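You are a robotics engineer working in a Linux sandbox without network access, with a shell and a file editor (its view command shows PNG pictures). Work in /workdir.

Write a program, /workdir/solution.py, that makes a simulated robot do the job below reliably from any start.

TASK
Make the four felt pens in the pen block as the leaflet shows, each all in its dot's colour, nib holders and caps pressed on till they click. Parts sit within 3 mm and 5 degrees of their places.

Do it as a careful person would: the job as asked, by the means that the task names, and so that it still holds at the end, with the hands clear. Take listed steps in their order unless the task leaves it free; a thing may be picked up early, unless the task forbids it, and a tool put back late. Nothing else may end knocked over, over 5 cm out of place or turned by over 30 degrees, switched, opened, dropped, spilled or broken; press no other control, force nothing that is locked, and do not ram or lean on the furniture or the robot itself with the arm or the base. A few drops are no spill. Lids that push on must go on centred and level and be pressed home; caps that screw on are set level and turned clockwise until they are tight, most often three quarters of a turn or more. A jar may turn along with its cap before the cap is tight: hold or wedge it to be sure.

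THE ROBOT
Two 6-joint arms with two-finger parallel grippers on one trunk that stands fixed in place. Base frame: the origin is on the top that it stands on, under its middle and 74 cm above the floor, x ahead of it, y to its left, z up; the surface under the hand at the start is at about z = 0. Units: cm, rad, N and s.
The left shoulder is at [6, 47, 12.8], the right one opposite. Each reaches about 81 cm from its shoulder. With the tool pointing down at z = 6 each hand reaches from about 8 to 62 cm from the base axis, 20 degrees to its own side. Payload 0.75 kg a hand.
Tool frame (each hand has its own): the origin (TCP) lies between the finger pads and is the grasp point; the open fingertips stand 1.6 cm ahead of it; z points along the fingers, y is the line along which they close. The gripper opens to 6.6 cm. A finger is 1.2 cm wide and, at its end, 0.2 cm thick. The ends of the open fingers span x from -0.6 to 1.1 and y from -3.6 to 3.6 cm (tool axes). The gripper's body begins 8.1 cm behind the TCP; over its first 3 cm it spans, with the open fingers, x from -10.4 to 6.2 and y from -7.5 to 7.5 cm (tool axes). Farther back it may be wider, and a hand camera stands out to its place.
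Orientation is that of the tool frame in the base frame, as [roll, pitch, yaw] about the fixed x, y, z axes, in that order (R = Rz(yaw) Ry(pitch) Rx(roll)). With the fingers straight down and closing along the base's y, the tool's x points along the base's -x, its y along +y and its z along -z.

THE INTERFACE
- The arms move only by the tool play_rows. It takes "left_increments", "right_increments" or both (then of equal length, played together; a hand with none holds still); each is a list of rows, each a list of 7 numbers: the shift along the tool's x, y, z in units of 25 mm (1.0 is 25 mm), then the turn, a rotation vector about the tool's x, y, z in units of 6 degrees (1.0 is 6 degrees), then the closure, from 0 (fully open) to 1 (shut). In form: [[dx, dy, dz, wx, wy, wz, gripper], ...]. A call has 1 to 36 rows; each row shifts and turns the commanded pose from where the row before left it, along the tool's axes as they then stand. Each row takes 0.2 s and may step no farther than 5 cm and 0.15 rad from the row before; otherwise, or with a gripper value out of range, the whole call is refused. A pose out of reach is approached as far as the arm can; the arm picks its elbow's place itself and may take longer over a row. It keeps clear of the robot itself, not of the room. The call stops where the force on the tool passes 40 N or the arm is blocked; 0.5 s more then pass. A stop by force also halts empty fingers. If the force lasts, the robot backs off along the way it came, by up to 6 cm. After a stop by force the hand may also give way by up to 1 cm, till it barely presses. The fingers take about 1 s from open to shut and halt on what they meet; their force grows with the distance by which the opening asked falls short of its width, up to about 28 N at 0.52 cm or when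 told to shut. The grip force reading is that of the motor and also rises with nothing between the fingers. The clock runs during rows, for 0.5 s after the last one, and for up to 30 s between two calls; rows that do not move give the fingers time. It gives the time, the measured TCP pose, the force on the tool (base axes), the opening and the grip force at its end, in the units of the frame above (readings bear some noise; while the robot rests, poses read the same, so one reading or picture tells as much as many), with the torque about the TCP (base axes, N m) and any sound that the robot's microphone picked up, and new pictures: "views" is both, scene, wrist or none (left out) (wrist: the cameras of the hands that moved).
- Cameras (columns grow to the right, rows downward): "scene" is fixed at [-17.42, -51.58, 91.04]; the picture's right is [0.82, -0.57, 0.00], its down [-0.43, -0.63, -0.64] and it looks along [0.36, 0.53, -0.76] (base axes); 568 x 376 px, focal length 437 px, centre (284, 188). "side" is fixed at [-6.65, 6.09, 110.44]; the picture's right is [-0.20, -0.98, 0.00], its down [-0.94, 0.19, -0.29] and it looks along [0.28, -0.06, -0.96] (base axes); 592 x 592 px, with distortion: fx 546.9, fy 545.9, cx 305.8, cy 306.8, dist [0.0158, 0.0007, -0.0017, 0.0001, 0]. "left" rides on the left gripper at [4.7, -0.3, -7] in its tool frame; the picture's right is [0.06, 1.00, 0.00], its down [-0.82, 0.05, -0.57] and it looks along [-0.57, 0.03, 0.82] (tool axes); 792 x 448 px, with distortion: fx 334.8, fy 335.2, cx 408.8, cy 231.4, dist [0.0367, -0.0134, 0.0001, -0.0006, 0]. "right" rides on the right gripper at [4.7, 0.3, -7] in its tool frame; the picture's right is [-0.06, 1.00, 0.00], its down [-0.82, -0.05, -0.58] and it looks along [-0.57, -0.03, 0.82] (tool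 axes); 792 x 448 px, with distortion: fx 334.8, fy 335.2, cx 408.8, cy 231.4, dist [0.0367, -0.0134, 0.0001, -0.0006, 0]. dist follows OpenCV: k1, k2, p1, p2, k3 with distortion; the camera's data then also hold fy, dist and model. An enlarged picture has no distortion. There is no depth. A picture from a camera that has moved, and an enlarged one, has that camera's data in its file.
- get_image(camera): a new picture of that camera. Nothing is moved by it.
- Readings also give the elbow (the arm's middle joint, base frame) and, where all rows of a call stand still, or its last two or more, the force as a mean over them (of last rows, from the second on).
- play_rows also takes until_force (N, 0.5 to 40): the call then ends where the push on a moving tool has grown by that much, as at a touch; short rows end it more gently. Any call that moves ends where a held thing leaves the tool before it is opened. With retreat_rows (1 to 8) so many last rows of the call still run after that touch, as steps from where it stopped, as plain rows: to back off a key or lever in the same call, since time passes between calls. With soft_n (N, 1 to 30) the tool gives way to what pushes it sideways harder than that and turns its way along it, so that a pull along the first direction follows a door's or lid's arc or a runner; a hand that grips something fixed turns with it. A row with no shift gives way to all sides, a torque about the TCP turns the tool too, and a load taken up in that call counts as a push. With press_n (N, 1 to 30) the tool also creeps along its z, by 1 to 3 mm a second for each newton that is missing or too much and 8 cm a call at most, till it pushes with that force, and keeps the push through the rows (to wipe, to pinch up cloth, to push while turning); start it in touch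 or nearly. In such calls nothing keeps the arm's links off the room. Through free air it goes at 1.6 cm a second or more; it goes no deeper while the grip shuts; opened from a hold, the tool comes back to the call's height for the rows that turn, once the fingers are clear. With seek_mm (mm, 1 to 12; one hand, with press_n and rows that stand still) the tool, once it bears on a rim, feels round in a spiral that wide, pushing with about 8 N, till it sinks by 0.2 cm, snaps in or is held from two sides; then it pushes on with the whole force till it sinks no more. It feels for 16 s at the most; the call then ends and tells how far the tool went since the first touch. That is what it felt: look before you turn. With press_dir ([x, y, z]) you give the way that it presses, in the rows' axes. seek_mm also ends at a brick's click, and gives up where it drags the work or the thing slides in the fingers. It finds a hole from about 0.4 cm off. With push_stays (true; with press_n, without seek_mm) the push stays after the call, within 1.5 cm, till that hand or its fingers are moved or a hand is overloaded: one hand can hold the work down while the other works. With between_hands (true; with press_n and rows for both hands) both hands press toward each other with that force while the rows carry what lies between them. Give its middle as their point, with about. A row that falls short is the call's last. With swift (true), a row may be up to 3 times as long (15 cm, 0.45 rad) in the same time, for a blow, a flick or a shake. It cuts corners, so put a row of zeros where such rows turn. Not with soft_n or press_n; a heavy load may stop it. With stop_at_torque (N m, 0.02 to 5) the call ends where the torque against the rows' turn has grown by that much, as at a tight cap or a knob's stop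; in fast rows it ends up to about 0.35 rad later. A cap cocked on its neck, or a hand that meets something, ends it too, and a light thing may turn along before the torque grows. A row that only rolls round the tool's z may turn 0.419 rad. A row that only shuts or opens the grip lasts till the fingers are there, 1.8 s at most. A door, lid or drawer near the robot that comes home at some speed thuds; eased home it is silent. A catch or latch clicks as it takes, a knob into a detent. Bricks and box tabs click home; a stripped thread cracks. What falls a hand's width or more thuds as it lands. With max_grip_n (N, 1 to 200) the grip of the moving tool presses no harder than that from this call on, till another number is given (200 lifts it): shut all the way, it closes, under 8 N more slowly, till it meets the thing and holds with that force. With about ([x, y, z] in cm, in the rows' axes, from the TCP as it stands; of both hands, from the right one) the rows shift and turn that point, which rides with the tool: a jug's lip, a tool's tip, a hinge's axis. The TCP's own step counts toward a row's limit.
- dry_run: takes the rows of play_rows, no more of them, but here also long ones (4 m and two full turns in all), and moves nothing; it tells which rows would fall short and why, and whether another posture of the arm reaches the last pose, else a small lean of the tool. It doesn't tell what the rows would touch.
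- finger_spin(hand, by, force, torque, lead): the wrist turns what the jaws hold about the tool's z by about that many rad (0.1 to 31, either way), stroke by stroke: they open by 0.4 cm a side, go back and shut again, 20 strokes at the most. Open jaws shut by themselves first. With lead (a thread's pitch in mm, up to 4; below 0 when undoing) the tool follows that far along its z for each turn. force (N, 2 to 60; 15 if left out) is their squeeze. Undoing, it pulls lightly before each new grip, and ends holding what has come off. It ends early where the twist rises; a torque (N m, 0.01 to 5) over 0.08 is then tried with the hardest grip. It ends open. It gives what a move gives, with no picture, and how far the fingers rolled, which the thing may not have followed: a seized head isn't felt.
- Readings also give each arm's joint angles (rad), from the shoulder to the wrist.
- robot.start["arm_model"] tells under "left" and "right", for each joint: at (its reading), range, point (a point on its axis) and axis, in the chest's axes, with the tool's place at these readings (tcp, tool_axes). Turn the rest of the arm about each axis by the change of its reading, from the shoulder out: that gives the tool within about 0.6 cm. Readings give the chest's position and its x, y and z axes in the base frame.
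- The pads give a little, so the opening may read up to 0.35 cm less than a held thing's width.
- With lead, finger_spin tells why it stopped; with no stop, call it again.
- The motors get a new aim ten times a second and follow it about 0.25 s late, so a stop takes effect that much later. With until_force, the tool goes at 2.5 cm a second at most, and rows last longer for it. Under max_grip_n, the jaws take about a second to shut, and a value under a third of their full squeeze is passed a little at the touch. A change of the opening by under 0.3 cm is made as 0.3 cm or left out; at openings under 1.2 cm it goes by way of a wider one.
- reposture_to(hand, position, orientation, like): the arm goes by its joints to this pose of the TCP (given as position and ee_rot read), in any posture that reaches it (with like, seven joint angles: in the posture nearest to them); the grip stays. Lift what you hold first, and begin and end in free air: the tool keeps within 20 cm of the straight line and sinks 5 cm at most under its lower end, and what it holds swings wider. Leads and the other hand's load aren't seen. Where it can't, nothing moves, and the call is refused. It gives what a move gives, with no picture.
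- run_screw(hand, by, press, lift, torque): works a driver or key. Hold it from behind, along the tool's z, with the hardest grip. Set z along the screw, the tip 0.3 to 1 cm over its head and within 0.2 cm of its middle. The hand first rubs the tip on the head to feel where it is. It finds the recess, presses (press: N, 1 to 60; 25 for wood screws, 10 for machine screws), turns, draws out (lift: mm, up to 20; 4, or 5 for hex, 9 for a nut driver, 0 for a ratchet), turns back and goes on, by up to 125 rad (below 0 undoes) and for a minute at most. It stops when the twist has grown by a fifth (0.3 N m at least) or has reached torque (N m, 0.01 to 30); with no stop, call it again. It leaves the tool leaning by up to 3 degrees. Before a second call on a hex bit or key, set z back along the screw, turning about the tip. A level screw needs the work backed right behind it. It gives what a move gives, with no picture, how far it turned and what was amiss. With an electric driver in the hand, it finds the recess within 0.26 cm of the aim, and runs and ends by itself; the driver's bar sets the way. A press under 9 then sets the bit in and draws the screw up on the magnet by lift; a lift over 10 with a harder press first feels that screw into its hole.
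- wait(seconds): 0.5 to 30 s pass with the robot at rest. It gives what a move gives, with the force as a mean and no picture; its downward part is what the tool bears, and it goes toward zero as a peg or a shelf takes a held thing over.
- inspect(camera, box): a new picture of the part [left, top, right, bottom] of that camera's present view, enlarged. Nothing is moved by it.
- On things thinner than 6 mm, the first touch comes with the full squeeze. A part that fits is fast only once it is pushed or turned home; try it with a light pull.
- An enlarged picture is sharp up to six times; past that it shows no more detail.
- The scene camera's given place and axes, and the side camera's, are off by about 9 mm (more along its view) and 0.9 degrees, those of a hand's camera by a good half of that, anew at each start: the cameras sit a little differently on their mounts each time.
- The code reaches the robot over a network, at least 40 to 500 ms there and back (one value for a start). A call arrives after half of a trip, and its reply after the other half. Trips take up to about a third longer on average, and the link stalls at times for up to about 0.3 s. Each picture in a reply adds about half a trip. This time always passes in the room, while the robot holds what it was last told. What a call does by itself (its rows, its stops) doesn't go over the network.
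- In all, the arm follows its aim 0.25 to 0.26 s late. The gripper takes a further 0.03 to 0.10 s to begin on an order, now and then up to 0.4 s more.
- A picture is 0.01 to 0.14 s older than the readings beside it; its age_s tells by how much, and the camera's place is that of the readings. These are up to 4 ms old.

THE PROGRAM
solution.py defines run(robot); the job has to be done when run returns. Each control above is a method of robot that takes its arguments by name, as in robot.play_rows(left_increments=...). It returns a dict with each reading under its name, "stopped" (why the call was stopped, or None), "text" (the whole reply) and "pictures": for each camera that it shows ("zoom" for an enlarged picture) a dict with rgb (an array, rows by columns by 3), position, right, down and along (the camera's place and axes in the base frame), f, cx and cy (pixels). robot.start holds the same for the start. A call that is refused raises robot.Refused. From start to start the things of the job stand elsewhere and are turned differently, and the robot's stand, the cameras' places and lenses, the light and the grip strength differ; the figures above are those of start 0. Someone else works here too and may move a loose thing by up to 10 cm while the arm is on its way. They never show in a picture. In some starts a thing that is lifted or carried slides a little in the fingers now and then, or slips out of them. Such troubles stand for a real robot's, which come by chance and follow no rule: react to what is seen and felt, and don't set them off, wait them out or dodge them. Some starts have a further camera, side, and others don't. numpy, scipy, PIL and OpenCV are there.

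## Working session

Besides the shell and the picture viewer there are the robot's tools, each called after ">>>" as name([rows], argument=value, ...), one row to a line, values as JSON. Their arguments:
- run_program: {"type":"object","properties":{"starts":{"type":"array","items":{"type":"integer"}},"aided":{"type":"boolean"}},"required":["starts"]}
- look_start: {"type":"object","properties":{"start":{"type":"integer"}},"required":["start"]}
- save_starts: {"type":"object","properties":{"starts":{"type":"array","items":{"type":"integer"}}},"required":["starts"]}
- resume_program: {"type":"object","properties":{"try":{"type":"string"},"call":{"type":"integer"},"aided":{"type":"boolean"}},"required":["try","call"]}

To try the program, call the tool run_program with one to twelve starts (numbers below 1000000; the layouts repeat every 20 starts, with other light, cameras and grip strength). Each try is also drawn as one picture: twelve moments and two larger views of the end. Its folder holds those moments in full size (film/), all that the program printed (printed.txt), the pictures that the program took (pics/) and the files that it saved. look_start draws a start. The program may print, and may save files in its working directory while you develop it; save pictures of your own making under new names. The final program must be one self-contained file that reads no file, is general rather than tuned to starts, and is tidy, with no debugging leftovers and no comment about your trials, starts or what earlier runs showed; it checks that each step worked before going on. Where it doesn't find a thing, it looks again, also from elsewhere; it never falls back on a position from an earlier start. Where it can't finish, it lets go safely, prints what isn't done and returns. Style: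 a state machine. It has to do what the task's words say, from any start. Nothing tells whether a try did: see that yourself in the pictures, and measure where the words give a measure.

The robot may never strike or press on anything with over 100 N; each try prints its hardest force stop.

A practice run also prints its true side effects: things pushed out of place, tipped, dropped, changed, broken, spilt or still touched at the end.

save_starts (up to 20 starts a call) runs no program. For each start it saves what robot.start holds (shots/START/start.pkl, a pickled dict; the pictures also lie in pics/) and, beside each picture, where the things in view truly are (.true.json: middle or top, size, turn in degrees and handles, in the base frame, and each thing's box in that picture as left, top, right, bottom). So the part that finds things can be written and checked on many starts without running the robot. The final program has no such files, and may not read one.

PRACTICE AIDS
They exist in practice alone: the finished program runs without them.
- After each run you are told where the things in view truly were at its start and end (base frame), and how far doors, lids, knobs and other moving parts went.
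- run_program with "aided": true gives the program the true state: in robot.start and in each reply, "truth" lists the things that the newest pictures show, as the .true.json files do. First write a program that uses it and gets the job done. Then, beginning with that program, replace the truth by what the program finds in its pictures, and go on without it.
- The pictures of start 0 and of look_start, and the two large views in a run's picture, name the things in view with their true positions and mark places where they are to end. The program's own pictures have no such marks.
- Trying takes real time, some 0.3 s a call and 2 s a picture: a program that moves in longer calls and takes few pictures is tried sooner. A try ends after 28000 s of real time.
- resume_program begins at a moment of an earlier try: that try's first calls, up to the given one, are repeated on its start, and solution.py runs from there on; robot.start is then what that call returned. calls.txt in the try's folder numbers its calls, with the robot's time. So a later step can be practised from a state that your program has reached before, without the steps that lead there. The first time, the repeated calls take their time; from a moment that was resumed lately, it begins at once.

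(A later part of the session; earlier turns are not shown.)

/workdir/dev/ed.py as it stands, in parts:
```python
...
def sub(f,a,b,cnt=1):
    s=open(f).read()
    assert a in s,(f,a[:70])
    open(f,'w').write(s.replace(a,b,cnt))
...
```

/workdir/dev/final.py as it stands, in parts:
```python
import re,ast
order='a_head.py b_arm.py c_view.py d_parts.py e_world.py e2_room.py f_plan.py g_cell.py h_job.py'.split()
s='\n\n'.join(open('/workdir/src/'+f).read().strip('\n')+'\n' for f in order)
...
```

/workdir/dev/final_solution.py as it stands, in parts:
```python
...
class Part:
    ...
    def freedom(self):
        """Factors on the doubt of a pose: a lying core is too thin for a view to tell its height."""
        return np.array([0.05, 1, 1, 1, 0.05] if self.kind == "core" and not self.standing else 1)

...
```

```bash
cd /workdir/dev; python3 - <<'E'
from ed import *
sub('d_parts.py','"""Factors on the doubt of a pose: a lying core is too thin for a view to tell its height."""','"""Factors on a pose\'s doubt: a lying core is too thin for a view to tell its height."""')
E
cat ed.py; python3 final.py; cp final_solution.py ../solution.py; sed -n 1,620p final_solution.py
```

```text
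import os;os.chdir('/workdir/src')
def sub(f,a,b,cnt=1):
    s=open(f).read()
    assert a in s,(f,a[:70])
    open(f,'w').write(s.replace(a,b,cnt))
def between(f,a,b,new):
    s=open(f).read();i=s.index(a);j=s.index(b,i) if b else len(s)
    open(f,'w').write(s[:i]+new+s[j:])
unused []
2138 lines
"""Assemble four felt pens in the pen block with two arms and their hand cameras.

Both arms first calibrate themselves on the block's dots and holes and survey the table.
A state machine then takes the parts in the leaflet's order (barrels, ink cores, nib
holders, caps). Every part is measured before it is gripped, again in the fingers, and
once more where it was put. Lengths are in cm and angles in rad; poses are 4 x 4 matrices.
"""
import itertools
import re
from collections import Counter
from contextlib import suppress

import cv2
import numpy as np
from scipy.optimize import least_squares
from scipy.spatial.transform import Rotation

UP = np.array([0.0, 0.0, 1.0])
COLOURS = ("red", "yellow", "green", "blue")
LONG, SHORT = ("barrel", "core"), ("holder", "cap")
KINDS = LONG + SHORT

BLOCK_TOP = 4.0
HOLE_PITCH = 4.8
HOLE_RADIUS = 1.05
DOT_RADIUS = 0.75
DOT_OFFSET = 2.5
BOARD_TOP = 0.8
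RACK_TOP = 3.2
PEG_TOP = 2.0
LEAFLET_LEAN = 0.35


class Setback(Exception):
    """A step did not work out; the state machine takes stock and tries again."""


# ---------------------------------------------------------------- geometry

def unit(v):
    return v / np.maximum(np.linalg.norm(v, axis=-1, keepdims=True), 1e-12)


def length(v):
    return np.linalg.norm(v, axis=-1)


def turn(axis, angle):
    """Rotation matrices about a coordinate axis."""
    angle = np.asarray(angle, float)
    matrix = np.zeros(angle.shape + (3, 3))
    i, j = (axis + 1) % 3, (axis + 2) % 3
    matrix[..., axis, axis] = 1
    matrix[..., i, i] = matrix[..., j, j] = np.cos(angle)
    matrix[..., j, i] = np.sin(angle)
    matrix[..., i, j] = -np.sin(angle)
    return matrix


def from_rotvec(v):
    return Rotation.from_rotvec(v).as_matrix()


def to_rotvec(matrix):
    return Rotation.from_matrix(matrix).as_rotvec()


def frame(rotation=np.eye(3), origin=np.zeros(3)):
    origin = np.asarray(origin, float)
    pose = np.zeros(np.broadcast_shapes(rotation.shape[:-2], origin.shape[:-1]) + (4, 4))
    pose[..., :3, :3], pose[..., :3, 3], pose[..., 3, 3] = rotation, origin, 1
    return pose


def inverse(pose):
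    back = np.swapaxes(pose[..., :3, :3], -1, -2)
    return frame(back, -(back @ pose[..., :3, 3:])[..., 0])


def apply(pose, points):
    """Carry points (3 or n x 3) through one pose or a stack of them."""
    points = np.asarray(points, float)
    origin = pose[..., :3, 3] if points.ndim == 1 else pose[..., None, :3, 3]
    return points @ np.swapaxes(pose[..., :3, :3], -1, -2) + origin


def shifted(pose, shift):
    return frame(pose[..., :3, :3], pose[..., :3, 3] + shift)


def twist(start, end):
    """Shift and rotation vector, in base axes, that lead from one pose to another."""
    rotation = end[..., :3, :3] @ np.swapaxes(start[..., :3, :3], -1, -2)
    return np.concatenate([end[..., :3, 3] - start[..., :3, 3], to_rotvec(rotation)], -1)


def grid(*values):
    """All combinations of the given values, as one flat array for each."""
    return [axis.ravel() for axis in np.meshgrid(*values, indexing="ij")]


def circle(count):
    """Evenly spread level unit vectors."""
    return turn(2, np.arange(count) * 2 * np.pi / count)[..., 0]


def hand_rotation(heading, lean, roll):
    """Fingers down, then leaning toward a heading; without roll the camera is underneath."""
    return turn(2, heading) @ turn(1, np.pi - lean) @ turn(2, roll)


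# ---------------------------------------------------------------- arms

UPPER_ARM = np.array([5.955, 0.0, 30.0])
FOREARM = 30.0
HAND = 19.98
FLANGE = np.array([[0.0, 0, 1], [0, 1, 0], [-1, 0, 0]])
FULL_OPENING = 6.59
TIP = 1.6
GRIP_DEPTH = 1.0
TOUCH = 9.0
JOINT_LOW = np.array([-1.1, -1.5, 0.56, -2.4, 0.25, -2.97])
JOINT_HIGH = np.array([1.32, 1.15, 2.85, 2.4, 2.1, 2.97])
ELBOW_SWING = 12.5
JOINT_STIFFNESS = np.array([150.0, 310, 500, 60, 150, 10])
FOLDED = np.array([-0.4, 1.5])
PARKED = np.array([0.0, -0.55, 1.7, 0.0, 1.9, 0.0])


def links(q):
    """Elbow, wrist and tool pose relative to the shoulder."""
    waist = turn(2, q[..., 0])
    elbow = waist @ turn(1, q[..., 1]) @ UPPER_ARM
    fore = waist @ turn(1, q[..., 1] + q[..., 2] - np.pi / 2)
    wrist = elbow + FOREARM * fore[..., 0]
    tool = fore @ turn(0, q[..., 3]) @ turn(1, q[..., 4]) @ turn(0, q[..., 5]) @ FLANGE
    return elbow, wrist, frame(tool, wrist + HAND * tool[..., 2])


def joints_for(pose):
    """Joint angles for a tool pose relative to the shoulder; out of reach the elbow is straight."""
    wrist = pose[..., :3, 3] - HAND * pose[..., :3, 2]
    span, upper = length(wrist), length(UPPER_ARM)
    lift = np.arccos(np.clip((upper**2 + span**2 - FOREARM**2) / (2 * upper * span), -1, 1))
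    bend = np.arccos(np.clip((span**2 - upper**2 - FOREARM**2) / (2 * upper * FOREARM), -1, 1))
    waist = np.arctan2(wrist[..., 1], wrist[..., 0])
    slope = np.arccos(wrist[..., 2] / span) - lift
    crank = np.arctan2(UPPER_ARM[0], UPPER_ARM[2])
    fore = turn(2, waist) @ turn(1, slope + bend - np.pi / 2)
    m = np.swapaxes(fore, -1, -2) @ pose[..., :3, :3] @ FLANGE.T
    return np.stack([waist, slope - crank, bend + crank,
                     np.arctan2(m[..., 1, 0], -m[..., 2, 0]),
                     np.arccos(np.clip(m[..., 0, 0], -1, 1)),
                     np.arctan2(m[..., 0, 1], m[..., 0, 2])], -1)


def jacobian(q):
    """Tool twist for each joint's turn, one row for each joint."""
    return twist(links(q)[2], links(q + 1e-5 * np.eye(6))[2]) / 1e-5


def give(q):
    """How far each joint yields for each newton with which the fingertips push down."""
    _, _, tools = links(q + 1e-5 * np.eye(7, 6, -1))
    heights = apply(tools, [0, 0, GRIP_DEPTH])[:, 2]
    return (heights[0] - heights[1:]) / 1e-3 / JOINT_STIFFNESS


def gravity_load(q):
    """Rough torque of the arm's own weight on each joint, N m."""
    elbow, wrist, tool = links(q[..., None, :] + 1e-4 * np.eye(7, 6, -1))
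    hand = apply(tool, [-1.0, 0.0, -11.5])
    energy = 0.0981 * (0.9 * elbow[..., 2] + 0.6 * wrist[..., 2] + 0.95 * hand[..., 2])
    return (energy[..., :1] - energy[..., 1:]) / 1e-4


class Lag:
    """Learns how far each joint stays behind its command: sag, and a band of friction."""

    SAG = np.array([0, 1.8, 2.2, 0, 2, 0]) * 1e-3
    BAND = np.array([2.0, 3.3, 4.0, 2.3, 4.5, 2.3]) * 1e-3
    BAND_PER_LOAD = np.array([0, 1.35, 0.9, 8, 2, 0]) * 1e-3
    SCATTER = np.array([1.6, 2.2, 2.5, 8, 3, 8]) * 1e-3

    def __init__(self):
        self.state = np.zeros((6, 2))
        self.doubt = np.tile(np.diag([5e-3, 1.2e-3]) ** 2, (6, 1, 1))
        self.sense = np.zeros(6)

    def predict(self, q):
        load = gravity_load(q)
        band = self.BAND + self.BAND_PER_LOAD * np.abs(load) + self.state[:, 1]
        return self.SAG * load + self.state[:, 0] - self.sense * np.maximum(band, 0)

    def learn(self, q, lag, travel):
        """Kalman step for the joints that were asked to move by the given amounts."""
        self.doubt[:, 0, 0] += (4e-3 * travel.sum() + 4e-4) ** 2
        self.doubt[:, 1, 1] += (1e-3 * travel.sum()) ** 2
        surprise = lag - self.predict(q)
        for j in np.flatnonzero(travel):
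            seen = np.array([1, -self.sense[j]])
            gain = self.doubt[j] @ seen / (seen @ self.doubt[j] @ seen + self.SCATTER[j] ** 2)
            self.state[j] += gain * surprise[j]
            self.doubt[j] -= np.outer(gain, seen @ self.doubt[j])


class Arm:
    """One arm: its calibration, its latest readings and its moves."""

    def __init__(self, robot, name):
        self.robot, self.name = robot, name
        side = 1 if name == "right" else -1
        self.mirror = np.array([side, 1, 1, side, 1, side])
        start = robot.start
        self.base = frame(origin=np.add(start["chest position"],
                                        start["arm_model"][name]["point"][1]))
        self.lag = Lag()
        self.closure = self.force = 0.0
        self.clicks = 0
        self.fingertips = None
        self.read(start)
        self.aim = self.reading
        self.lens = {k: start["pictures"][name][k] for k in ("f", "cx", "cy")}
        self.size = start["pictures"][name]["rgb"].shape[1::-1]
        self.given_mount = inverse(self.reading) @ camera_pose(start["pictures"][name])
        self.calibrate(np.zeros(len(CALIBRATION_DOUBT)))

    def calibrate(self, values):
        self.calibration = values
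        self.offset, self.flex = values[:6], np.array([0, values[6], values[7], 0, 0, 0])
        self.mount = self.given_mount @ frame(from_rotvec(values[11:14]), values[8:11])

    def true_joints(self, q):
        return q + self.offset + self.flex * gravity_load(q)

    def pose(self, q=None):
        """True tool pose at the given joint readings, or at the present ones."""
        return self.base @ links(self.true_joints(self.q if q is None else q))[2]

    def solve(self, pose):
        """Joint readings at which the tool truly has this pose."""
        q = joints_for(inverse(self.base) @ pose) - self.offset
        return q - self.flex * gravity_load(q)

    def room(self, q):
        """Distance to the nearest limit of the working range; negative outside it."""
        q = q * self.mirror
        swing = ELBOW_SWING / UPPER_ARM[2] + np.sin(q[..., 0]) * np.sin(q[..., 1])
        return np.minimum(np.minimum(q - JOINT_LOW, JOINT_HIGH - q).min(-1), swing)

    def read(self, reply):
        """Take over a reply; the pose reading sharpens the coarse joint readings."""
        name = self.name
        self.reading = frame(Rotation.from_euler("xyz", reply[name + "_ee_rot"]).as_matrix(),
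                             reply[name + "_position"])
        q = np.delete(reply[name + "_joint angles"], 2) * self.mirror
        weight = 1 / np.repeat([0.012, 8e-4], 3)
        rows = np.vstack([(jacobian(q) * weight).T, np.eye(6) / 6e-4])
        misfit = np.r_[twist(self.base @ links(q)[2], self.reading) * weight, np.zeros(6)]
        self.q = q + np.linalg.lstsq(rows, misfit, rcond=None)[0]
        self.opening = reply[name + "_gripper_width"]
        self.load = reply[name + "_wrist_force"][2]
        self.listen(reply)

    def listen(self, reply):
        self.clicks += bool(re.search(r"heard.*(snap|click)", reply.get("text", "")))

    def send(self, aims):
        """Play commanded poses as rows."""
        rows, poses = [], []
        last = self.aim
        for aim in aims:
            step = twist(last, aim)
            count = int(max(length(step[:3]) / 4.8, length(step[3:]) / 0.145)) + 1
            step /= count
            for _ in range(count):
                back = last[:3, :3].T
                row = np.r_[back @ step[:3] / 2.5, np.degrees(back @ step[3:]) / 6, self.closure]
                last = frame(from_rotvec(step[3:]) @ last[:3, :3], last[:3, 3] + step[:3])
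                rows.append(row.tolist())
                poses.append(last)
        for first in range(0, len(rows), 36):
            reply = self.robot.play_rows(**{self.name + "_increments": rows[first:first + 36]})
            self.read(reply)
            self.aim = poses[first:first + 36][-1]
            if reply["stopped"] or "out of reach" in reply["text"]:
                self.aim, self.force = self.reading, 0.0
                self.lag.doubt[:, 0, 0] += 1e-2**2
                raise Setback(f"the {self.name} arm stopped: {reply['stopped'] or 'out of reach'}")

    def follow(self, path, force=None):
        """Run through joint readings, one a row, leading each joint by its lag.

        With a force (N, downward) the command also leads by as much as the joints will yield.
        """
        q, travel, aims = self.q, np.zeros(6), []
        self.lag.sense = np.zeros(6)
        for goal, push in zip(path, np.linspace(self.force, force or 0, len(path) + 1)[1:]):
            moving = np.abs(goal - q) > 8e-4
            self.lag.sense = np.where(moving, np.sign(goal - q), self.lag.sense)
            travel += np.abs(goal - q) * moving
            q = np.where(moving, goal, q)
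            aims.append(goal - self.lag.predict(goal) + push * give(goal))
        self.force = force or 0
        self.send(self.base @ links(np.array(aims + aims[-1:]))[2])
        if force is None and self.load < TOUCH:
            self.lag.learn(self.q, self.q - aims[-1], travel)

    def sweep(self, corners, speed=3.2):
        """Move along straight lines in joint space, easing in and out."""
        path = polyline([self.q] + list(corners), 0.01)
        steps = twist(links(path[:-1])[2], links(path[1:])[2])
        effort = np.max([length(steps[:, :3]) / speed, length(steps[:, 3:]) / 0.135,
                         np.abs(np.diff(path, axis=0)).max(1) / 0.2], 0)
        done = np.r_[0, np.cumsum(effort)]
        marks = eased(done[-1]) * done[-1]
        self.follow(np.stack([np.interp(marks, done, column) for column in path.T], 1))

    def glide(self, goal, speed=1.0, force=None):
        """Move the tool along a straight line to a true pose."""
        start = self.pose()
        step = twist(start, goal)
        share = eased(max(length(step[:3]) / speed, length(step[3:]) / 0.08))[:, None]
        poses = frame(from_rotvec(share * step[3:]) @ start[:3, :3],
                      start[:3, 3] + share * step[:3])
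        path = self.solve(poses)
        if self.room(path).min() < min(self.room(self.q), 0) - 0.06:
            raise Setback(f"the {self.name} arm cannot follow that line")
        self.follow(path, force)

    def settle(self, goal, point, tolerance, tries=6):
        """Glide to a pose and correct until a point of the tool is there, within a box."""
        for _ in range(tries):
            self.glide(goal)
            if self.load > TOUCH:
                self.ease_off()
                break
            if length((apply(goal, point) - apply(self.pose(), point)) / tolerance) < 1:
                break

    def ease_off(self):
        self.follow(np.tile(self.q, (2, 1)), 0)

    def grip(self, opening):
        self.closure = float(np.clip(1 - opening / FULL_OPENING, 0, 1))
        self.send([self.aim])

    def anchor(self):
        """Restate the present pose, so that the robot and this program agree on the command."""
        angles = Rotation.from_matrix(self.aim[:3, :3]).as_euler("xyz")
        try:
            self.read(self.robot.reposture_to(hand=self.name, position=self.aim[:3, 3].tolist(),
                                              orientation=angles.tolist()))
            self.lag.state[:, 0] = 0
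        except self.robot.Refused:
            pass

    def pixels(self, poses, points):
        """Where the hand camera would see points from tool poses, and at what depth."""
        local = apply(inverse(poses @ self.mount), points)
        depth = np.maximum(local[..., 2:], 1.0)
        return self.lens["f"] * local[..., :2] / depth + (self.lens["cx"], self.lens["cy"]), depth

    def look(self, points=None, margin=1.5):
        """A picture from the hand camera, enlarged on the given points if there are any."""
        width, height = self.size
        box = np.array([0, 0, width, height])
        if points is not None:
            pixels, depth = self.pixels(self.pose(), points)
            spare = self.lens["f"] * margin / depth
            low, high = (pixels - spare).min(0), (pixels + spare).max(0)
            half = np.clip(((high - low) / self.size).max(), 0.25, 1) * box[2:] / 2
            middle = np.clip((low + high) / 2, half, self.size - half)
            box = np.r_[middle - half, middle + half]
        reply = self.robot.inspect(camera=self.name, box=[int(round(v)) for v in box])
        self.listen(reply)
        return View(self, reply["pictures"]["zoom"])


def polyline(corners, spacing):
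    pieces = [np.linspace(a, b, int(np.abs(b - a).max() / spacing) + 1, endpoint=False)
              for a, b in zip(corners, corners[1:])]
    return np.vstack(pieces + [corners[-1]])


def eased(steps):
    """Shares of a way, one a row, for a move that takes so many rows at full speed."""
    count = int(steps + 1.9)
    rows = np.arange(count)
    pace = np.minimum(1, np.minimum((rows + 1) / 2, (count - rows) / 2.5))
    return np.cumsum(pace) / pace.sum()


# ---------------------------------------------------------------- pictures

def camera_pose(picture):
    axes = np.array([picture["right"], picture["down"], picture["along"]]).T
    return frame(from_rotvec(to_rotvec(axes)), picture["position"])


def chroma(rgb):
    """Log ratios red / green and green / blue, which shading leaves nearly unchanged."""
    logs = np.log(rgb + 8.0)
    return logs[..., 0] - logs[..., 1], logs[..., 1] - logs[..., 2]


def tint(rgb, colour):
    """How strongly pixels show a pen colour; above 1 they count as that colour."""
    a, b = chroma(rgb)
    if colour == "red":
        return (a - 0.5 * np.maximum(b, 0)) / 0.35
    if colour == "yellow":
        return (b - 1.2 * np.abs(a - 0.05)) / 0.5
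    if colour == "green":
        return np.minimum(-a, 2 * b) / 0.33
    return (-b - 0.3 * np.maximum(a, 0)) / 0.4


def woody(rgb):
    a, b = chroma(rgb)
    return (a > -0.03) & (a < 0.5) & (b > 0.06) & (b < 0.75) & (rgb[..., 0] > 60)


def sample(image, pixels):
    """Interpolated values of an image; zero outside it."""
    spots = pixels.reshape(-1, 2).astype(np.float32)
    padded = np.pad(spots, ((0, 256 - len(spots) % 256), (0, 0))).reshape(-1, 256, 2)
    values = cv2.remap(image, padded, None, cv2.INTER_LINEAR).reshape(padded.size // 2, -1)
    return values[:len(spots)].reshape(pixels.shape[:-1] + image.shape[2:])


def blobs(mask, least):
    """Middle, pixel count and box of each connected patch of a mask."""
    _, _, stats, middles = cv2.connectedComponentsWithStats(mask.astype(np.uint8))
    return [(middle, row[4], row[:4]) for middle, row in zip(middles[1:], stats[1:])
            if row[4] >= least]


def finger_slice(z, opening):
    """Corners of the cross-section of the finger on the +y side."""
    back = TIP - z
    low, high = -0.55 - 0.365 * min(back, 6.9), 0.55 + 0.23 * min(back, 5.3) + 0.9 * (back > 6)
    inner, outer = opening / 2 + 0.085 * back, opening / 2 + min(0.15 + 0.44 * back, 2.7)
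    return np.array([[x, y, z] for x in (low, high) for y in (inner, outer)])


class View:
    """An undistorted picture from a hand camera, with the arm's state when it was taken."""

    def __init__(self, arm, picture):
        self.arm, self.q, self.opening = arm, arm.q, arm.opening
        self.rgb = cv2.GaussianBlur(picture["rgb"].astype(np.float32), (0, 0), 0.7)
        self.f = picture["f"]
        self.centre = np.array([picture["cx"], picture["cy"]]) - 0.5
        self.masks = {}
        self.update()
        self.clear = np.zeros(self.rgb.shape[:2], np.uint8)
        self.clear[2:-2, 2:-2] = 1
        finger = np.vstack([finger_slice(z, self.opening) for z in (TIP, -3.7, -5.3)])
        for side in (1, -1):
            corners = self.project(apply(self.tool, finger * [1, side, 1]))
            cv2.fillConvexPoly(self.clear, cv2.convexHull(np.int32(corners)), 0)

    def update(self):
        """Place the picture by the arm's present calibration."""
        self.tool = self.arm.pose(self.q)
        self.pose = self.tool @ self.arm.mount
        self.eye = self.pose[:3, 3]

    def project(self, points, pose=None):
        pose = self.pose if pose is None else pose
        local = (points - pose[:3, 3]) @ pose[:3, :3]
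        return self.centre + self.f * local[..., :2] / np.maximum(local[..., 2:], 0.3)

    def ray(self, pixels):
        slopes = (np.asarray(pixels) - self.centre) / self.f
        return slopes @ self.pose[:3, :2].T + self.pose[:3, 2]

    def ground(self, pixels, height):
        """Where the rays through pixels meet a level plane."""
        rays = self.ray(pixels)
        return self.eye + rays * (height - self.eye[2]) / np.minimum(rays[..., 2:], -1e-3)

    def scale(self, point):
        """Pixels per cm near a point."""
        return self.f / max((point - self.eye) @ self.pose[:3, 2], 1.0)

    def shows(self, points):
        return sample(self.clear, self.project(points)) > 0

    def covers(self, points):
        """Whether points are in the picture, be it in front of the fingers or behind them."""
        pixels = self.project(points)
        return ((pixels > 4) & (pixels < np.array(self.clear.shape[::-1]) - 4)).all(-1)

    def mask(self, colour):
        if colour not in self.masks:
            level = np.clip(tint(self.rgb, colour) * 1.5 - 1, 0, 1) * (self.rgb.max(2) > 22)
            self.masks[colour] = level.astype(np.float32)
        return self.masks[colour]

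    def gradients(self, blur):
        """Products of the picture's gradients (xx, 2xy, yy), after a blur in pixels."""
        image = cv2.GaussianBlur(np.sqrt(self.rgb + 4), (0, 0), max(blur, 0.3))
        x, y = cv2.Sobel(image, -1, 1, 0) / 8, cv2.Sobel(image, -1, 0, 1) / 8
        return np.dstack([(x * x).sum(2), 2 * (x * y).sum(2), (y * y).sum(2)]) * (blur**2 + 1.2)

    def edges(self, pixels, normals, reach, colour=None, sheen=0.0):
        """Offset along each normal to the likeliest edge, and how trustworthy it is.

        With a colour, only edges that have it on the inner side alone are taken. It may begin
        some pixels (sheen) inside, past the mirroring rim of a glossy part, but not past a shadow.
        """
        step = max(0.5, reach / 16)
        along = np.arange(-int(reach / step) - 8, int(reach / step) + 9) * step
        spots = pixels[:, None] + along[:, None] * normals[:, None]
        profile = sample(self.rgb, spots)
        slope = length(profile[:, 10:-6] - profile[:, 6:-10])
        merit = slope / (slope + 40)
        if colour:
            shade = sample(self.mask(colour), spots)
            deep = sample(self.mask(colour), spots[:, 8:-8] - sheen * normals[:, None])
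            deep *= profile[:, 5:-11].max(-1) > 60
            merit *= np.max([shade[:, 2:-14], shade[:, 5:-11], deep], 0) * (1 - shade[:, 14:-2])
        clear = sample(self.clear, spots)
        merit *= (clear[:, :-16] > 0) & (clear[:, 16:] > 0)
        along = along[8:-8]
        rows = np.arange(len(pixels))[:, None]
        best = np.argmax(merit * np.exp(-0.5 * (along / reach) ** 2), 1)[:, None]
        near = np.clip(best + np.arange(-3, 4), 0, len(along) - 1)
        peak = slope[rows, near]
        peak = np.maximum(peak - 0.7 * peak.max(1, keepdims=True), 0) + 1e-9
        return (peak * along[near]).sum(1) / peak.sum(1), merit[rows, best][:, 0]


class Chart:
    """A map of the table from several views: 1 where a test holds, -1 where not, 0 unseen."""

    CELL = 0.25
    X, Y = np.arange(-5, 90, CELL), np.arange(-105, 75, CELL)

    def __init__(self, views, height, test, any_view):
        points = np.stack(np.meshgrid(self.X, self.Y, height), -1)[:, :, 0]
        votes, count = np.zeros((2,) + points.shape[:2], np.float32)
        for view in views:
            shown = view.shows(points) & (length(points - view.eye) < 75)
            vote = shown * sample(np.float32(test(view)), view.project(points))
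            votes = np.maximum(votes, vote) if any_view else votes + vote
            count += shown
        share = votes if any_view else votes / np.maximum(count, 1)
        self.values = cv2.GaussianBlur((2 * share - 1) * (count > 0), (0, 0), 1.0)

    def at(self, points):
        return sample(self.values, (points[..., :2] - [self.X[0], self.Y[0]]) / self.CELL)

    def place(self, inside, outside, guess, spans, step):
        """Level pose near (x, y, yaw) that puts some marks where the test holds, others not."""
        for steps in (np.array([step, step, step / 16]), np.array([step, step, step / 16]) / 4):
            x, y, yaw = grid(*[middle + np.arange(-span, span + 1e-6, pace)
                               for middle, span, pace in zip(guess, spans, steps)])
            poses = frame(turn(2, yaw), np.c_[x, y, 0 * x])
            scores = self.at(apply(poses, inside)).mean(1) - self.at(apply(poses, outside)).mean(1)
            best = np.argmax(scores)
            guess, spans = (x[best], y[best], yaw[best]), steps
        return np.array(guess), scores[best] / 2


# ---------------------------------------------------------------- calibration

# Joint offsets, flex of shoulder and elbow, shift and turn of the camera on its mount.
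CALIBRATION_DOUBT = np.r_[[0.04] * 6, [1e-3] * 2, [0.5] * 3, [0.012] * 3]
ROW = HOLE_PITCH * np.array([1.5, 0.5, -0.5, -1.5])
BLOCK_MARKS = np.array([[x, y, 0] for x in (-DOT_OFFSET, 0) for y in ROW])


def block_pose(values):
    return frame(turn(2, values[3]), values[:3])


def find_block(view, guess, spans):
    """The block's place as one view shows it: wood, with four holes and four dots in it."""
    def bright_wood(view):
        wood = woody(view.rgb)
        return wood & (view.rgb[..., 0] > 0.6 * np.percentile(view.rgb[..., 0] * wood, 97))

    x, y = grid([-DOT_OFFSET, 0, 1.5], [-9.2, -HOLE_PITCH, 0, HOLE_PITCH, 9.2])
    others = np.vstack([BLOCK_MARKS, [[-1, -12, 0], [-1, 12, 0]]])
    chart = Chart([view], BLOCK_TOP, bright_wood, True)
    (x, y, yaw), score = chart.place(np.c_[x, y, 0 * x], others, guess, spans, 0.5)
    return np.array([x, y, BLOCK_TOP, yaw]) if score > 0.6 else None


def read_dots(views, block):
    """The colours of the dots, from left to right."""
    dots = apply(block_pose(block), BLOCK_MARKS[:4])
    match = {colour: sum(view.shows(dots) * tint(sample(view.rgb, view.project(dots)), colour)
                         for view in views) for colour in COLOURS}
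    return max(itertools.permutations(COLOURS),
               key=lambda order: sum(match[colour][i] for i, colour in enumerate(order)))


def trace_marks(view, block):
    """Exact pixels of the block's dots and holes, from their outlines: indices and pixels."""
    found = {}
    for index, middle in enumerate(apply(block, BLOCK_MARKS)):
        ring = view.project(middle + (DOT_RADIUS if index < 4 else HOLE_RADIUS) * circle(48))
        normals = unit(np.roll(ring, 1, 0) - np.roll(ring, -1, 0)) @ [[0, 1], [-1, 0]]
        design = np.c_[normals, np.ones(len(ring))]
        shift = np.zeros(3)
        for reach in (0.7, 0.45, 0.25, 0.12):
            pixels = ring + (design @ shift)[:, None] * normals
            offsets, merit = view.edges(pixels, normals, reach * view.scale(middle))
            weight = (merit > 0.25) * 1.0
            shift += robust_solve(design, offsets, weight, np.diag([0.1, 0.1, 1]),
                                  2 * reach)[0]
        if np.mean(weight * (np.abs(offsets) < 0.8)) > 0.75:
            found[index] = view.project(middle) + shift[:2]
    return list(found), np.array(list(found.values()))
```

```bash
cd /workdir/dev; sed -n 620,1150p final_solution.py
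```

```text
def robust_solve(design, misfit, weight, prior, spread, pull=0.0):
    """Linear fit that discounts outliers, under a prior; also gives its information matrix."""
    step = np.zeros(design.shape[1])
    for loose in (4, 2, 1, 1):
        trust = weight / (1 + ((misfit - design @ step) / (loose * spread)) ** 2)
        information = design.T @ (design * trust[:, None]) + prior
        step = np.linalg.solve(information, design.T @ (trust * misfit) + pull)
    return step, information


def fingertip_corners(opening):
    return np.array([[0.55, side * (opening / 2 + 0.05), TIP] for side in (-1, 1)])


def find_fingertips(views):
    """Slopes of the rays to the near corners of both fingertips, which all views share."""
    view = views[0]
    grey = np.median([view.rgb.mean(2) for view in views], 0)
    dark = grey < (np.median(grey[view.clear == 0]) + np.median(grey[view.clear > 0])) / 2
    dark = cv2.morphologyEx(np.uint8(dark), cv2.MORPH_OPEN, np.ones((3, 3)))
    pixels = np.argwhere(dark)[:, ::-1]
    corners = []
    for side, corner in zip((-1, 1), fingertip_corners(view.opening)):
        near = pixels[length(pixels - view.project(apply(view.tool, corner))) < 55]
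        corners.append(near[np.argmax(near @ [-0.7 * side, -1])] + [-0.5 * side, -0.5])
    return (np.array(corners) - view.centre) / view.f


def adjust(sightings, block):
    """Fit the arms' calibration and the block's place to sightings: (view, indices, pixels)."""
    arms = list({view.arm.name: view.arm for view, _, _ in sightings}.values())

    def seen(view, indices, q, values):
        marks = apply(block_pose(values), BLOCK_MARKS[indices])
        return view.project(marks, view.arm.pose(q) @ view.arm.mount).ravel()

    whiteners = []
    for view, indices, _ in sightings:
        wobble = np.array([seen(view, indices, view.q + 6e-4 * nudge, block)
                           - seen(view, indices, view.q, block) for nudge in np.eye(6)])
        covariance = wobble.T @ wobble + 0.2**2 * np.eye(2 * len(indices))
        whiteners.append(np.linalg.inv(np.linalg.cholesky(covariance)))

    def misfit(values):
        terms = [[(values[2] - BLOCK_TOP) / 0.5]]
        for arm, own in zip(arms, np.split(values[4:], len(arms))):
            arm.calibrate(own)
            corners = apply(inverse(arm.mount), fingertip_corners(FULL_OPENING))
            terms += [own / CALIBRATION_DOUBT,
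                      (corners[:, :2] / corners[:, 2:] - arm.fingertips).ravel() / 5e-3]
        for (view, indices, pixels), whitener in zip(sightings, whiteners):
            terms.append(whitener @ (seen(view, indices, view.q, values) - np.ravel(pixels)))
        return np.concatenate(terms)

    start = np.concatenate([block] + [arm.calibration for arm in arms])
    scale = np.concatenate([[1, 1, 1, 0.05]] + [CALIBRATION_DOUBT] * len(arms))
    values = least_squares(misfit, start, x_scale=scale).x
    values = least_squares(misfit, values, x_scale=scale, loss="soft_l1", f_scale=2,
                           max_nfev=10).x
    misfit(values)
    return values[:4]


def calibrate_on_block(views, block):
    """Trace the block in as many views as possible and adjust. Gives its place and the count."""
    sightings = []
    for view in views:
        view.update()
        place = find_block(view, block[[0, 1, 3]], (5, 5, 0.2))
        if place is not None:
            sightings.append((view, *trace_marks(view, block_pose(place))))
    sightings = [sighting for sighting in sightings if len(sighting[1]) > 4]
    return adjust(sightings, block) if sightings else block, len(sightings)


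# ---------------------------------------------------------------- parts

# Each part as stacked frusta from its lower end: bottom, top, both radii, coloured or white.
SHAPES = {
    "barrel": np.array([[0, 8.1, 1, 1, 1], [8.1, 8.9, 0.826, 0.826, 1]]),
    "core": np.array([[0, 9.72, 0.6, 0.6, 1], [9.72, 9.8, 0.6, 0.52, 1]]),
    "holder": np.array([[0, 1.58, 1, 1, 1], [1.58, 2.47, 0.822, 0.822, 1],
                        [2.47, 3.58, 0.822, 0.423, 1], [3.58, 3.95, 0.292, 0.292, 1],
                        [3.95, 4.48, 0.292, 0.08, 1]]),
    "cap": np.array([[0, 3.775, 1.05, 1.035, 1], [3.775, 3.92, 0.965, 0.965, 0],
                     [3.92, 4.025, 0.965, 0.86, 0]])}
BORE = (8.9, 0.70)
SUNK = BLOCK_TOP + 0.2

# Expected errors of a part's pose (three shifts, two turns): on the table, and in the fingers.
STANDING_DOUBT = np.array([0.4, 0.4, 0.2, 0.02, 0.02])
LYING_DOUBT = np.array([0.3, 0.4, 0.4, 0.1, 0.06])
SNUG = (0.15, 0.03, 0.15, 0.015, 0.05)
SLID = (0.5, 0.03, 0.7, 0.015, 0.2)


class Part:
    """A pen part; its pose has the origin at the lower end and z along the axis."""

    def __init__(self, kind, colour, pose):
        self.kind, self.colour, self.pose = kind, colour, pose
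        self.shape = SHAPES[kind]
        self.height, self.radius = self.shape[-1, 1], self.shape[0, 2]
        self.key, self.long = (kind, colour), kind in LONG

    def __str__(self):
        return f"{self.colour} {self.kind}"

    def copy(self, pose=None):
        return Part(self.kind, self.colour, self.pose if pose is None else pose)

    def flipped(self):
        """The part end for end, with its coloured length in the same place."""
        coloured = self.shape[self.shape[:, 4] > 0, 1].max()
        return self.copy(self.pose @ frame(turn(0, np.pi), coloured * UP))

    def at(self, height):
        return self.pose[:3, 3] + height * self.axis

    @property
    def axis(self):
        return self.pose[:3, 2]

    @property
    def middle(self):
        return self.at(self.height / 2)

    @property
    def ends(self):
        return np.array([self.at(0), self.at(self.height)])

    @property
    def standing(self):
        return abs(self.axis[2]) > 0.85

    def freedom(self):
        """Factors on a pose's doubt: a lying core is too thin for a view to tell its height."""
        return np.array([0.05, 1, 1, 1, 0.05] if self.kind == "core" and not self.standing else 1)

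    def distance(self, points):
        return Rod(self.at(0), self.axis, self.height, self.radius).distance(points)

    def spheres(self):
        """The part as spheres in its own frame."""
        heights = np.linspace(0.4, self.height - 0.4, int(self.height / 0.7))
        return np.array([[0, 0, height, self.radius] for height in heights])

    def hits(self, eye, points):
        """Where rays from the eye meet the part (1 is at the points), and if they meet colour."""
        start = apply(inverse(self.pose), eye)
        rays = ((points - eye) @ self.pose[:3, :3])[:, None]
        bottom, top, below, above, coloured = self.shape.T
        taper = (above - below) / (top - bottom)
        rise = np.where(np.abs(rays[..., 2]) < 1e-9, 1e-9, rays[..., 2])
        entry, leave = (bottom - start[2]) / rise, (top - start[2]) / rise
        radius, growth = below + taper * (start[2] - bottom), taper * rise
        a = (rays[..., :2] ** 2).sum(-1) - growth**2
        b = rays[..., :2] @ start[:2] - radius * growth
        nearest = np.clip(-b / a, np.minimum(entry, leave), np.maximum(entry, leave))
        t = np.array([entry, leave, nearest])
        inside = (a * t**2 + 2 * b * t + start[:2] @ start[:2] < radius**2) & (t > 0)
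        depth = np.where(inside, t, np.inf).min(0)
        return depth.min(1), np.isfinite(depth.min(1)) & (coloured[depth.argmin(1)] > 0)

    def lines(self, eye, spacing):
        """Points on all rings and side lines, and directions across them as seen from the eye."""
        x, y, z = apply(inverse(self.pose), eye)
        points, tangents = [], []
        rings = {*map(tuple, self.shape[:, [0, 2]]), *map(tuple, self.shape[:, [1, 3]])}
        for height, radius in sorted(rings) + [BORE] * (self.kind == "barrel"):
            ring = circle(int(6.3 * radius / spacing) + 3)
            points.append(radius * ring + height * UP)
            tangents.append(np.cross(UP, ring))
        for bottom, top, below, above, _ in self.shape:
            cosine = (below + (above - below) * (z - bottom) / (top - bottom)) / np.hypot(x, y)
            for side in (1, -1) if abs(cosine) < 1 else ():
                ray = turn(2, np.arctan2(y, x) + side * np.arccos(cosine))[:, 0]
                a, b = below * ray + bottom * UP, above * ray + top * UP
                line = np.linspace(a, b, int((top - bottom) / spacing) + 2)[1:-1]
                points.append(line)
                tangents.append(np.tile(b - a, (len(line), 1)))
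        points = apply(self.pose, np.vstack(points))
        return points, unit(np.cross(np.vstack(tangents) @ self.pose[:3, :3].T, points - eye))

    def visible_lines(self, eye, others, spacing=0.15):
        """The lines that neither the part itself nor others hide."""
        points, normals = self.lines(eye, spacing)
        own = np.maximum(*(self.hits(eye, points + side * 0.008 * normals)[0] for side in (1, -1)))
        keep = own > 1 - 0.05 / length(points - eye)
        for other in others:
            keep &= other.hits(eye, points)[0] > 1 - 0.15 / length(points - eye)
        return points[keep], normals[keep]

    def outline(self, view, others=(), spacing=0.15):
        """Points on the coloured region's visible border, bar thin rims, and outward directions."""
        eye, thin = view.eye, min(2.5 / view.scale(self.middle), 0.2)
        points, normals = self.lines(eye, spacing)
        before, behind = (self.hits(eye, points + side * 0.008 * normals)[1] for side in (1, -1))
        normals[before] *= -1
        keep = (before != behind) & self.hits(eye, points - thin * normals)[1]
        points, normals = points[keep], normals[keep]
        for other in others:
            depth, coloured = other.hits(eye, points + 0.05 * normals)
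            keep = (depth > 1) & ~(coloured & (other.colour == self.colour))
            points, normals = points[keep], normals[keep]
        return points, normals


def neighbours(part, others):
    return [other for other in others
            if other.key != part.key and length(other.middle - part.middle) < 20]


def trace(part, view, reach, others, floor):
    """Outline points of a part, their outward directions, the edge's offset in cm and its merit."""
    points, normals = part.outline(view, others)
    keep = view.shows(points) & (points[:, 2] > floor)
    points, normals = points[keep], normals[keep]
    if len(points) < 8:
        return None
    pixels = view.project(points)
    outward = (view.project(points + 0.01 * normals) - pixels) / 0.01
    scale = view.scale(part.middle)
    offsets, merit = view.edges(pixels, unit(outward), max(reach * scale, 1.5), part.colour,
                                0.28 * scale)
    return points, normals, offsets / length(outward), merit


def agreement(part, views, others, floor):
    """Share of a part's outline that the views bear out; each view may be off by a small shift."""
    borne, total = 0.0, 1e-9
    for view in views:
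        traced = trace(part, view, 0.5, others, floor)
        if traced:
            _, normals, offsets, merit = traced
            scale = view.scale(part.middle)
            slack, sharp = 0.06 + 0.5 / scale, merit > 0.1
            shift, _ = robust_solve(normals, offsets, sharp / len(sharp), 0.04 * np.eye(3), slack)
            borne += scale**2 * np.sum(sharp & (np.abs(offsets - normals @ shift) < slack))
            total += scale**2 * len(sharp)
    return borne / total


def refine(part, views, doubt, others=(), reach=0.5, floor=-1.0, pivot=None):
    """Fit a part's pose to its outlines, and give their agreement.

    doubt holds the expected errors of its present pose: three shifts of the pivot (a height
    on the part) and two turns, in the part's own axes.
    """
    others = neighbours(part, others)
    pivot = part.height / 2 if pivot is None else pivot
    turned = np.kron(np.eye(2), part.pose[:3, :3])
    prior = turned @ np.diag(1 / np.r_[doubt, 1e-3] ** 2) @ turned.T
    moved = np.zeros(6)
    for reach in np.geomspace(reach, 0.15, 4):
        design, misfit, weight = [], [], []
        for view in views:
            traced = trace(part, view, reach, others, floor)
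            if traced:
                points, normals, offsets, merit = traced
                design.append(np.c_[normals, np.cross(points - part.at(pivot), normals)])
                misfit.append(offsets)
                noise = 0.01 + 0.4 / view.scale(part.middle)
                weight.append(np.clip(merit * 4 - 0.3, 0, 1) * 0.06 / noise**2)
        if not design:
            return 0.0
        step, _ = robust_solve(np.vstack(design), np.hstack(misfit), np.hstack(weight), prior,
                               reach / 3, -prior @ moved)
        moved += step
        rotation = from_rotvec(step[3:]) @ part.pose[:3, :3]
        part.pose = frame(rotation, part.at(pivot) + step[:3] - pivot * rotation[:, 2])
    return agreement(part, views, others, floor)


def line_strength(view, gradients, points, normals, moves):
    """How clearly a view has edges along some lines, summed, for each of many small moves."""
    x, y = unit(view.project(points + 0.01 * normals) - view.project(points)).T
    products = sample(gradients, view.project(apply(moves, points)))
    across, along = (np.sqrt(np.maximum((products * np.stack(weights, 1)).sum(-1), 0))
                     for weights in ((x * x, x * y, y * y), (y * y, -x * y, x * x)))
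    edge = np.maximum(across - along, 0)
    return (edge / (edge + 0.3)).sum(-1)


def sharpen(part, views, doubt, pivot, others=(), floor=-1.0, held=False):
    """Fit a part to close views by all its lines, creases too, in an annealed random search.

    doubt is as for refine. A held part is given in the tool frame. Returns the mean strength
    of the lines and the number of points on them.
    """
    random = np.random.default_rng(0)
    others, doubt = neighbours(part, others), np.array(doubt)
    anchor, back = part.pose @ frame(origin=pivot * UP), frame(origin=-pivot * UP)

    def moves(values):
        return frame(turn(0, values[..., 3]) @ turn(1, values[..., 4]), values[..., :3])

    best = np.zeros((1, 5))
    for spread in (0.3, 0.15, 0.08, 0.04, 0.02, 0.01):
        sights, designs = [], []
        for view in views:
            start = (view.tool if held else frame()) @ anchor @ moves(best[0])
            points, normals = part.copy(start @ back).visible_lines(view.eye, others)
            keep = (points[:, 2] > floor) & (view.covers(points) if held else view.shows(points))
            if keep.sum() > 8:
                sights.append((view, start, points[keep], normals[keep]))
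                local, across = apply(inverse(start), points[keep]), normals[keep] @ start[:3, :3]
                designs.append(np.c_[across, np.cross(local, across)[:, :2]])
        if not sights:
            return 0.0, 0
        design = np.vstack(designs)
        information = design.T @ design / len(design) / spread**2 + np.diag(1 / (1.5 * doubt) ** 2)
        noise = random.multivariate_normal(np.zeros(5), np.linalg.inv(information), 700)
        tries = np.vstack([best, best[random.integers(len(best), size=700)] + noise])
        strength = sum(line_strength(
            view, view.gradients(0.22 * spread * view.scale(start[:3, 3])), points, normals,
            start @ inverse(moves(best[0])) @ moves(tries) @ inverse(start))
            for view, start, points, normals in sights) / len(design)
        order = np.argsort(0.004 * ((tries / doubt) ** 2).sum(1) - strength)
        best = tries[order[:12]]
    part.pose = anchor @ moves(best.mean(0)) @ back
    return strength[order[0]], len(design)


def stances(kind, colour, floor, headings=24):
    """Ways in which a part may rest on a floor, with its middle over the origin."""
    part = Part(kind, colour, None)
    yield part.copy(frame(origin=UP * (BOARD_TOP if part.long else floor)))
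    dip = 0.19 if kind == "holder" else 0.0
    for heading in np.arange(headings) * 2 * np.pi / headings:
        rotation = turn(2, heading) @ turn(1, np.pi / 2 + dip)
        foot = -rotation[:, 2] * [1, 1, 0] * part.height / 2
        yield part.copy(frame(rotation, foot + (floor + part.radius + 1.5 * dip) * UP))


def contrast(view, part, shifts):
    """How well a part's outline divides its colour from the rest, for shifts in pixels."""
    points, normals = part.outline(view, spacing=0.35)
    keep = points[:, 2] > SUNK * (part.standing and part.long)
    inner, outer = (view.project(points[keep] + side * 0.16 * normals[keep]) + shifts[:, None]
                    for side in (-1, 1))
    mask, clear = view.mask(part.colour), sample(view.clear, outer)
    gain = ((sample(mask, inner) - sample(mask, outer)) * clear).sum(1)
    return gain / np.maximum(clear.sum(1), max(0.75 * keep.sum(), 1))


def candidates(view, colour, kinds, known, floors):
    """The likeliest poses, standing and lying, for each new patch of a colour in a view.

    floors(view, pixel) gives the heights of the surfaces that a part seen there may rest on.
    """
    mask = np.uint8(view.mask(colour) * view.clear > 0.3)
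    for part in known:
        if part.colour == colour and view.shows(part.ends).any():
            rims = np.vstack([end + (part.radius + 0.3) * circle(8) @ part.pose[:3, :3].T
                              for end in part.ends])
            cv2.fillConvexPoly(mask, cv2.convexHull(np.int32(view.project(rims))), 0)
    for middle, area, box in blobs(mask, 40):
        spot = view.ground(middle, 2.0)
        scale = view.scale(spot)
        if area < 1.5 * scale**2 or length(spot - view.eye) > 65:
            continue
        shifts = np.stack(grid(*[np.arange(-half, half, 0.22 * scale) for half in box[2:] / 2]), 1)
        shifts = np.vstack([[0, 0], shifts[sample(mask, middle + shifts) > 0]])
        best = {}
        for part in itertools.chain(*[stances(kind, colour, floor)
                                      for kind in kinds for floor in floors(view, middle)]):
            anchor = part.height * (0.8 if part.standing and part.long else 0.5)
            height = part.at(anchor)[2]
            part.pose = shifted(part.pose, view.ground(middle, height) - part.at(anchor))
            scores = contrast(view, part, shifts)
            if scores.max() > best.get((part.kind, part.standing), (0.25,))[0]:
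                spot = view.ground(middle + shifts[scores.argmax()], height)
                part.pose = shifted(part.pose, spot - part.at(anchor))
                best[part.kind, part.standing] = scores.max(), part
        yield from (part for _, part in best.values())


def wrong_way_round(part, views, others):
    """Whether a cap or a lying barrel is end for end; their outlines alone hardly tell."""
    if part.kind == "cap":
        return lid_at_foot(part, views)
    if part.kind != "barrel" or part.standing:
        return False
    posed, flipped = (refine(barrel, views, LYING_DOUBT, others, 0.6)
                      + sharpen(barrel, views, 0.6 * LYING_DOUBT, part.height / 2, others)[0]
                      for barrel in (part.copy(), part.flipped()))
    return flipped > posed + 0.03


def lid_at_foot(cap, views):
    """Whether a cap's white end is at the other end than its pose has it.

    A view from one end shows the lid or the hollow; a view from the side shows the lid's rim.
    """
    def paleness(view, spot):
        rgb = sample(view.rgb, view.project(spot))
        return rgb.min() * all(tint(rgb, colour) < 0.7 for colour in COLOURS)

    vote = 0.0
    for view in views:
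        toward = unit(view.eye - cap.middle)
        facing, weight = toward @ cap.axis, view.scale(cap.middle) ** 2
        end = cap.at(3.85 if facing > 0 else 0)
        hollow = sample(view.mask(cap.colour), view.project(end)) > 0.5
        lid = paleness(view, end) > 50
        vote += (weight * view.shows(end) * np.sign(facing) * max(abs(facing) - 0.2, 0)
                 * (int(hollow) - int(lid)))
        rims = np.array([cap.at(-0.17), cap.at(3.95)]) + 0.7 * unit(toward - facing * cap.axis)
        if abs(facing) < 0.5 and view.shows(rims).all():
            vote += 0.3 * weight * np.tanh((paleness(view, rims[0]) - paleness(view, rims[1])) / 60)
    return vote > 0


def runs_on(part, views, others):
    """Whether a part's colour goes on past one of its ends, as it does on something longer."""
    beyond = np.array([part.at(-1.5), part.at(part.height + 1.5)])
    votes = np.zeros(2)
    for view in views:
        free = view.shows(beyond)
        for solid in [part] + neighbours(part, others):
            free &= np.isinf(solid.hits(view.eye, beyond)[0])
        votes += free * (sample(view.mask(part.colour), view.project(beyond)) - 0.5)
    return votes.max() > 0


def confirm(part, views, others, floor):
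    """Fit a candidate to all views that show its place; gives it and how well it agrees.

    A lying part is taken to rest on its floor, unless it fits clearly better off it.
    """
    views = [view for view in views
             if view.shows(part.middle) and length(part.middle - view.eye) < 60]
    doubt = (0.5, 0.5, 0.5, 0.02, 0.02) if part.standing else (0.12, 0.5, 0.5, 0.25, 0.04)
    score = refine(part, views, doubt * part.freedom(), others, 0.6, floor)
    if part.kind == "cap" and lid_at_foot(part, views):
        part = part.flipped()
        score = refine(part, views, doubt, others)
    if not part.standing and 0.15 < score < 0.85:
        raised = part.copy()
        raised_score = refine(raised, views, (0.6, 0.5, 0.5, 0.25, 0.1), others, 0.6)
        if raised_score > score + (0.2 if part.long else 0.08):
            part, score = raised, raised_score
    return part, score * (len(views) > 1 and (part.long or not runs_on(part, views, others)))


# ---------------------------------------------------------------- clearance and paths

def filled(low, high, radius=0.9):
    """Spheres (x, y, z, radius) that fill a box."""
    inset = 0.6 * radius
    axes = [np.linspace(a + inset, b - inset, int((b - a - 2 * inset) / (1.6 * radius)) + 2)
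            for a, b in zip(low, high)]
    return np.pad(np.stack(grid(*axes), 1), ((0, 0), (0, 1)), constant_values=radius)


HAND_BODY = np.vstack([
    filled([-2.2, -7.6, -10.1], [1.9, 7.6, -7.4]),
    filled([-3.9, -2.6, -13.5], [3.0, 2.6, -8.9], 1.6),
    filled([-11.5, -2.4, -14.0], [-6.2, 2.4, -10.1], 1.2),
    [[-5.2, 0, -12.4, 2.0], [5.1, 0, -8.25, 1.35], [3.0, 0, -8.6, 0.9]],
    [[0, 0, z, 3.6] for z in (-15.0, -17.5, -20.0)]])


def hand_spheres(opening, load=None):
    """The hand, and what it holds, as spheres in the tool frame."""
    spheres = [HAND_BODY] if load is None else [HAND_BODY, load]
    for z in (TIP, 1.1, 0.5, -0.3, -1.2, -2.3, -3.7, -5.3, -6.5):
        corners = finger_slice(z, opening)
        points = np.vstack([corners, (corners[:2] + corners[2:]) / 2])
        spheres += [np.c_[points * [1, side, 1], np.full(6, 0.04 * (TIP - z))] for side in (1, -1)]
    return np.vstack(spheres)


class Box:
    """A solid box; top is its height in its own frame."""

    def __init__(self, pose, low, high):
        self.top = high[2]
        self.pose = pose @ frame(origin=np.add(low, high) / 2)
        self.half = np.subtract(high, low) / 2

    def distance(self, points):
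        beyond = np.abs((points - self.pose[:3, 3]) @ self.pose[:3, :3]) - self.half
        return length(np.maximum(beyond, 0)) + np.minimum(beyond.max(-1), 0)


class Rod:
    """A solid cylinder."""

    def __init__(self, foot, axis, height, radius):
        self.foot, self.axis, self.height, self.radius = np.array(foot), axis, height, radius

    def distance(self, points):
        away = points - self.foot
        along = away @ self.axis
        across = np.sqrt(np.maximum((away * away).sum(-1) - along**2, 0)) - self.radius
        along = np.abs(along - self.height / 2) - self.height / 2
        return (np.hypot(np.maximum(along, 0), np.maximum(across, 0))
                + np.minimum(np.maximum(along, across), 0))


def flat(solid, height=BOARD_TOP):
    """Whether a solid is the table, or a board no higher than given that lies on it."""
    return isinstance(solid, Box) and solid.top <= height


def clearance(obstacles, poses, spheres, enough=6.0):
    """Smallest gap between the spheres and the obstacles, for each pose, up to a cap."""
    points = apply(poses, spheres[:, :3])
    gap = np.full(len(poses), enough)
    reach = (length(spheres[:, :3] - [0, 0, -8]) + spheres[:, 3]).max()
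    middles = apply(poses, [0, 0, -8.0])
    for obstacle in obstacles:
        near = obstacle.distance(middles) - reach < gap
        if near.any():
            gap[near] = np.minimum(gap[near],
                                   (obstacle.distance(points[near]) - spheres[:, 3]).min(1))
    return gap


def find_path(arm, goal, obstacles, spheres):
    """Corners of a clear path in joint space, as short and plain as possible."""
    ends = np.array([arm.q, goal])
    gaps = clearance(obstacles, arm.pose(ends), spheres)
    least_room = min(arm.room(ends).min(), 0) - 0.01

    def clear(corners, slope, slack):
        """The gap asked for grows with the distance from the ends, at the given slope."""
        path = polyline(corners, 0.025)
```

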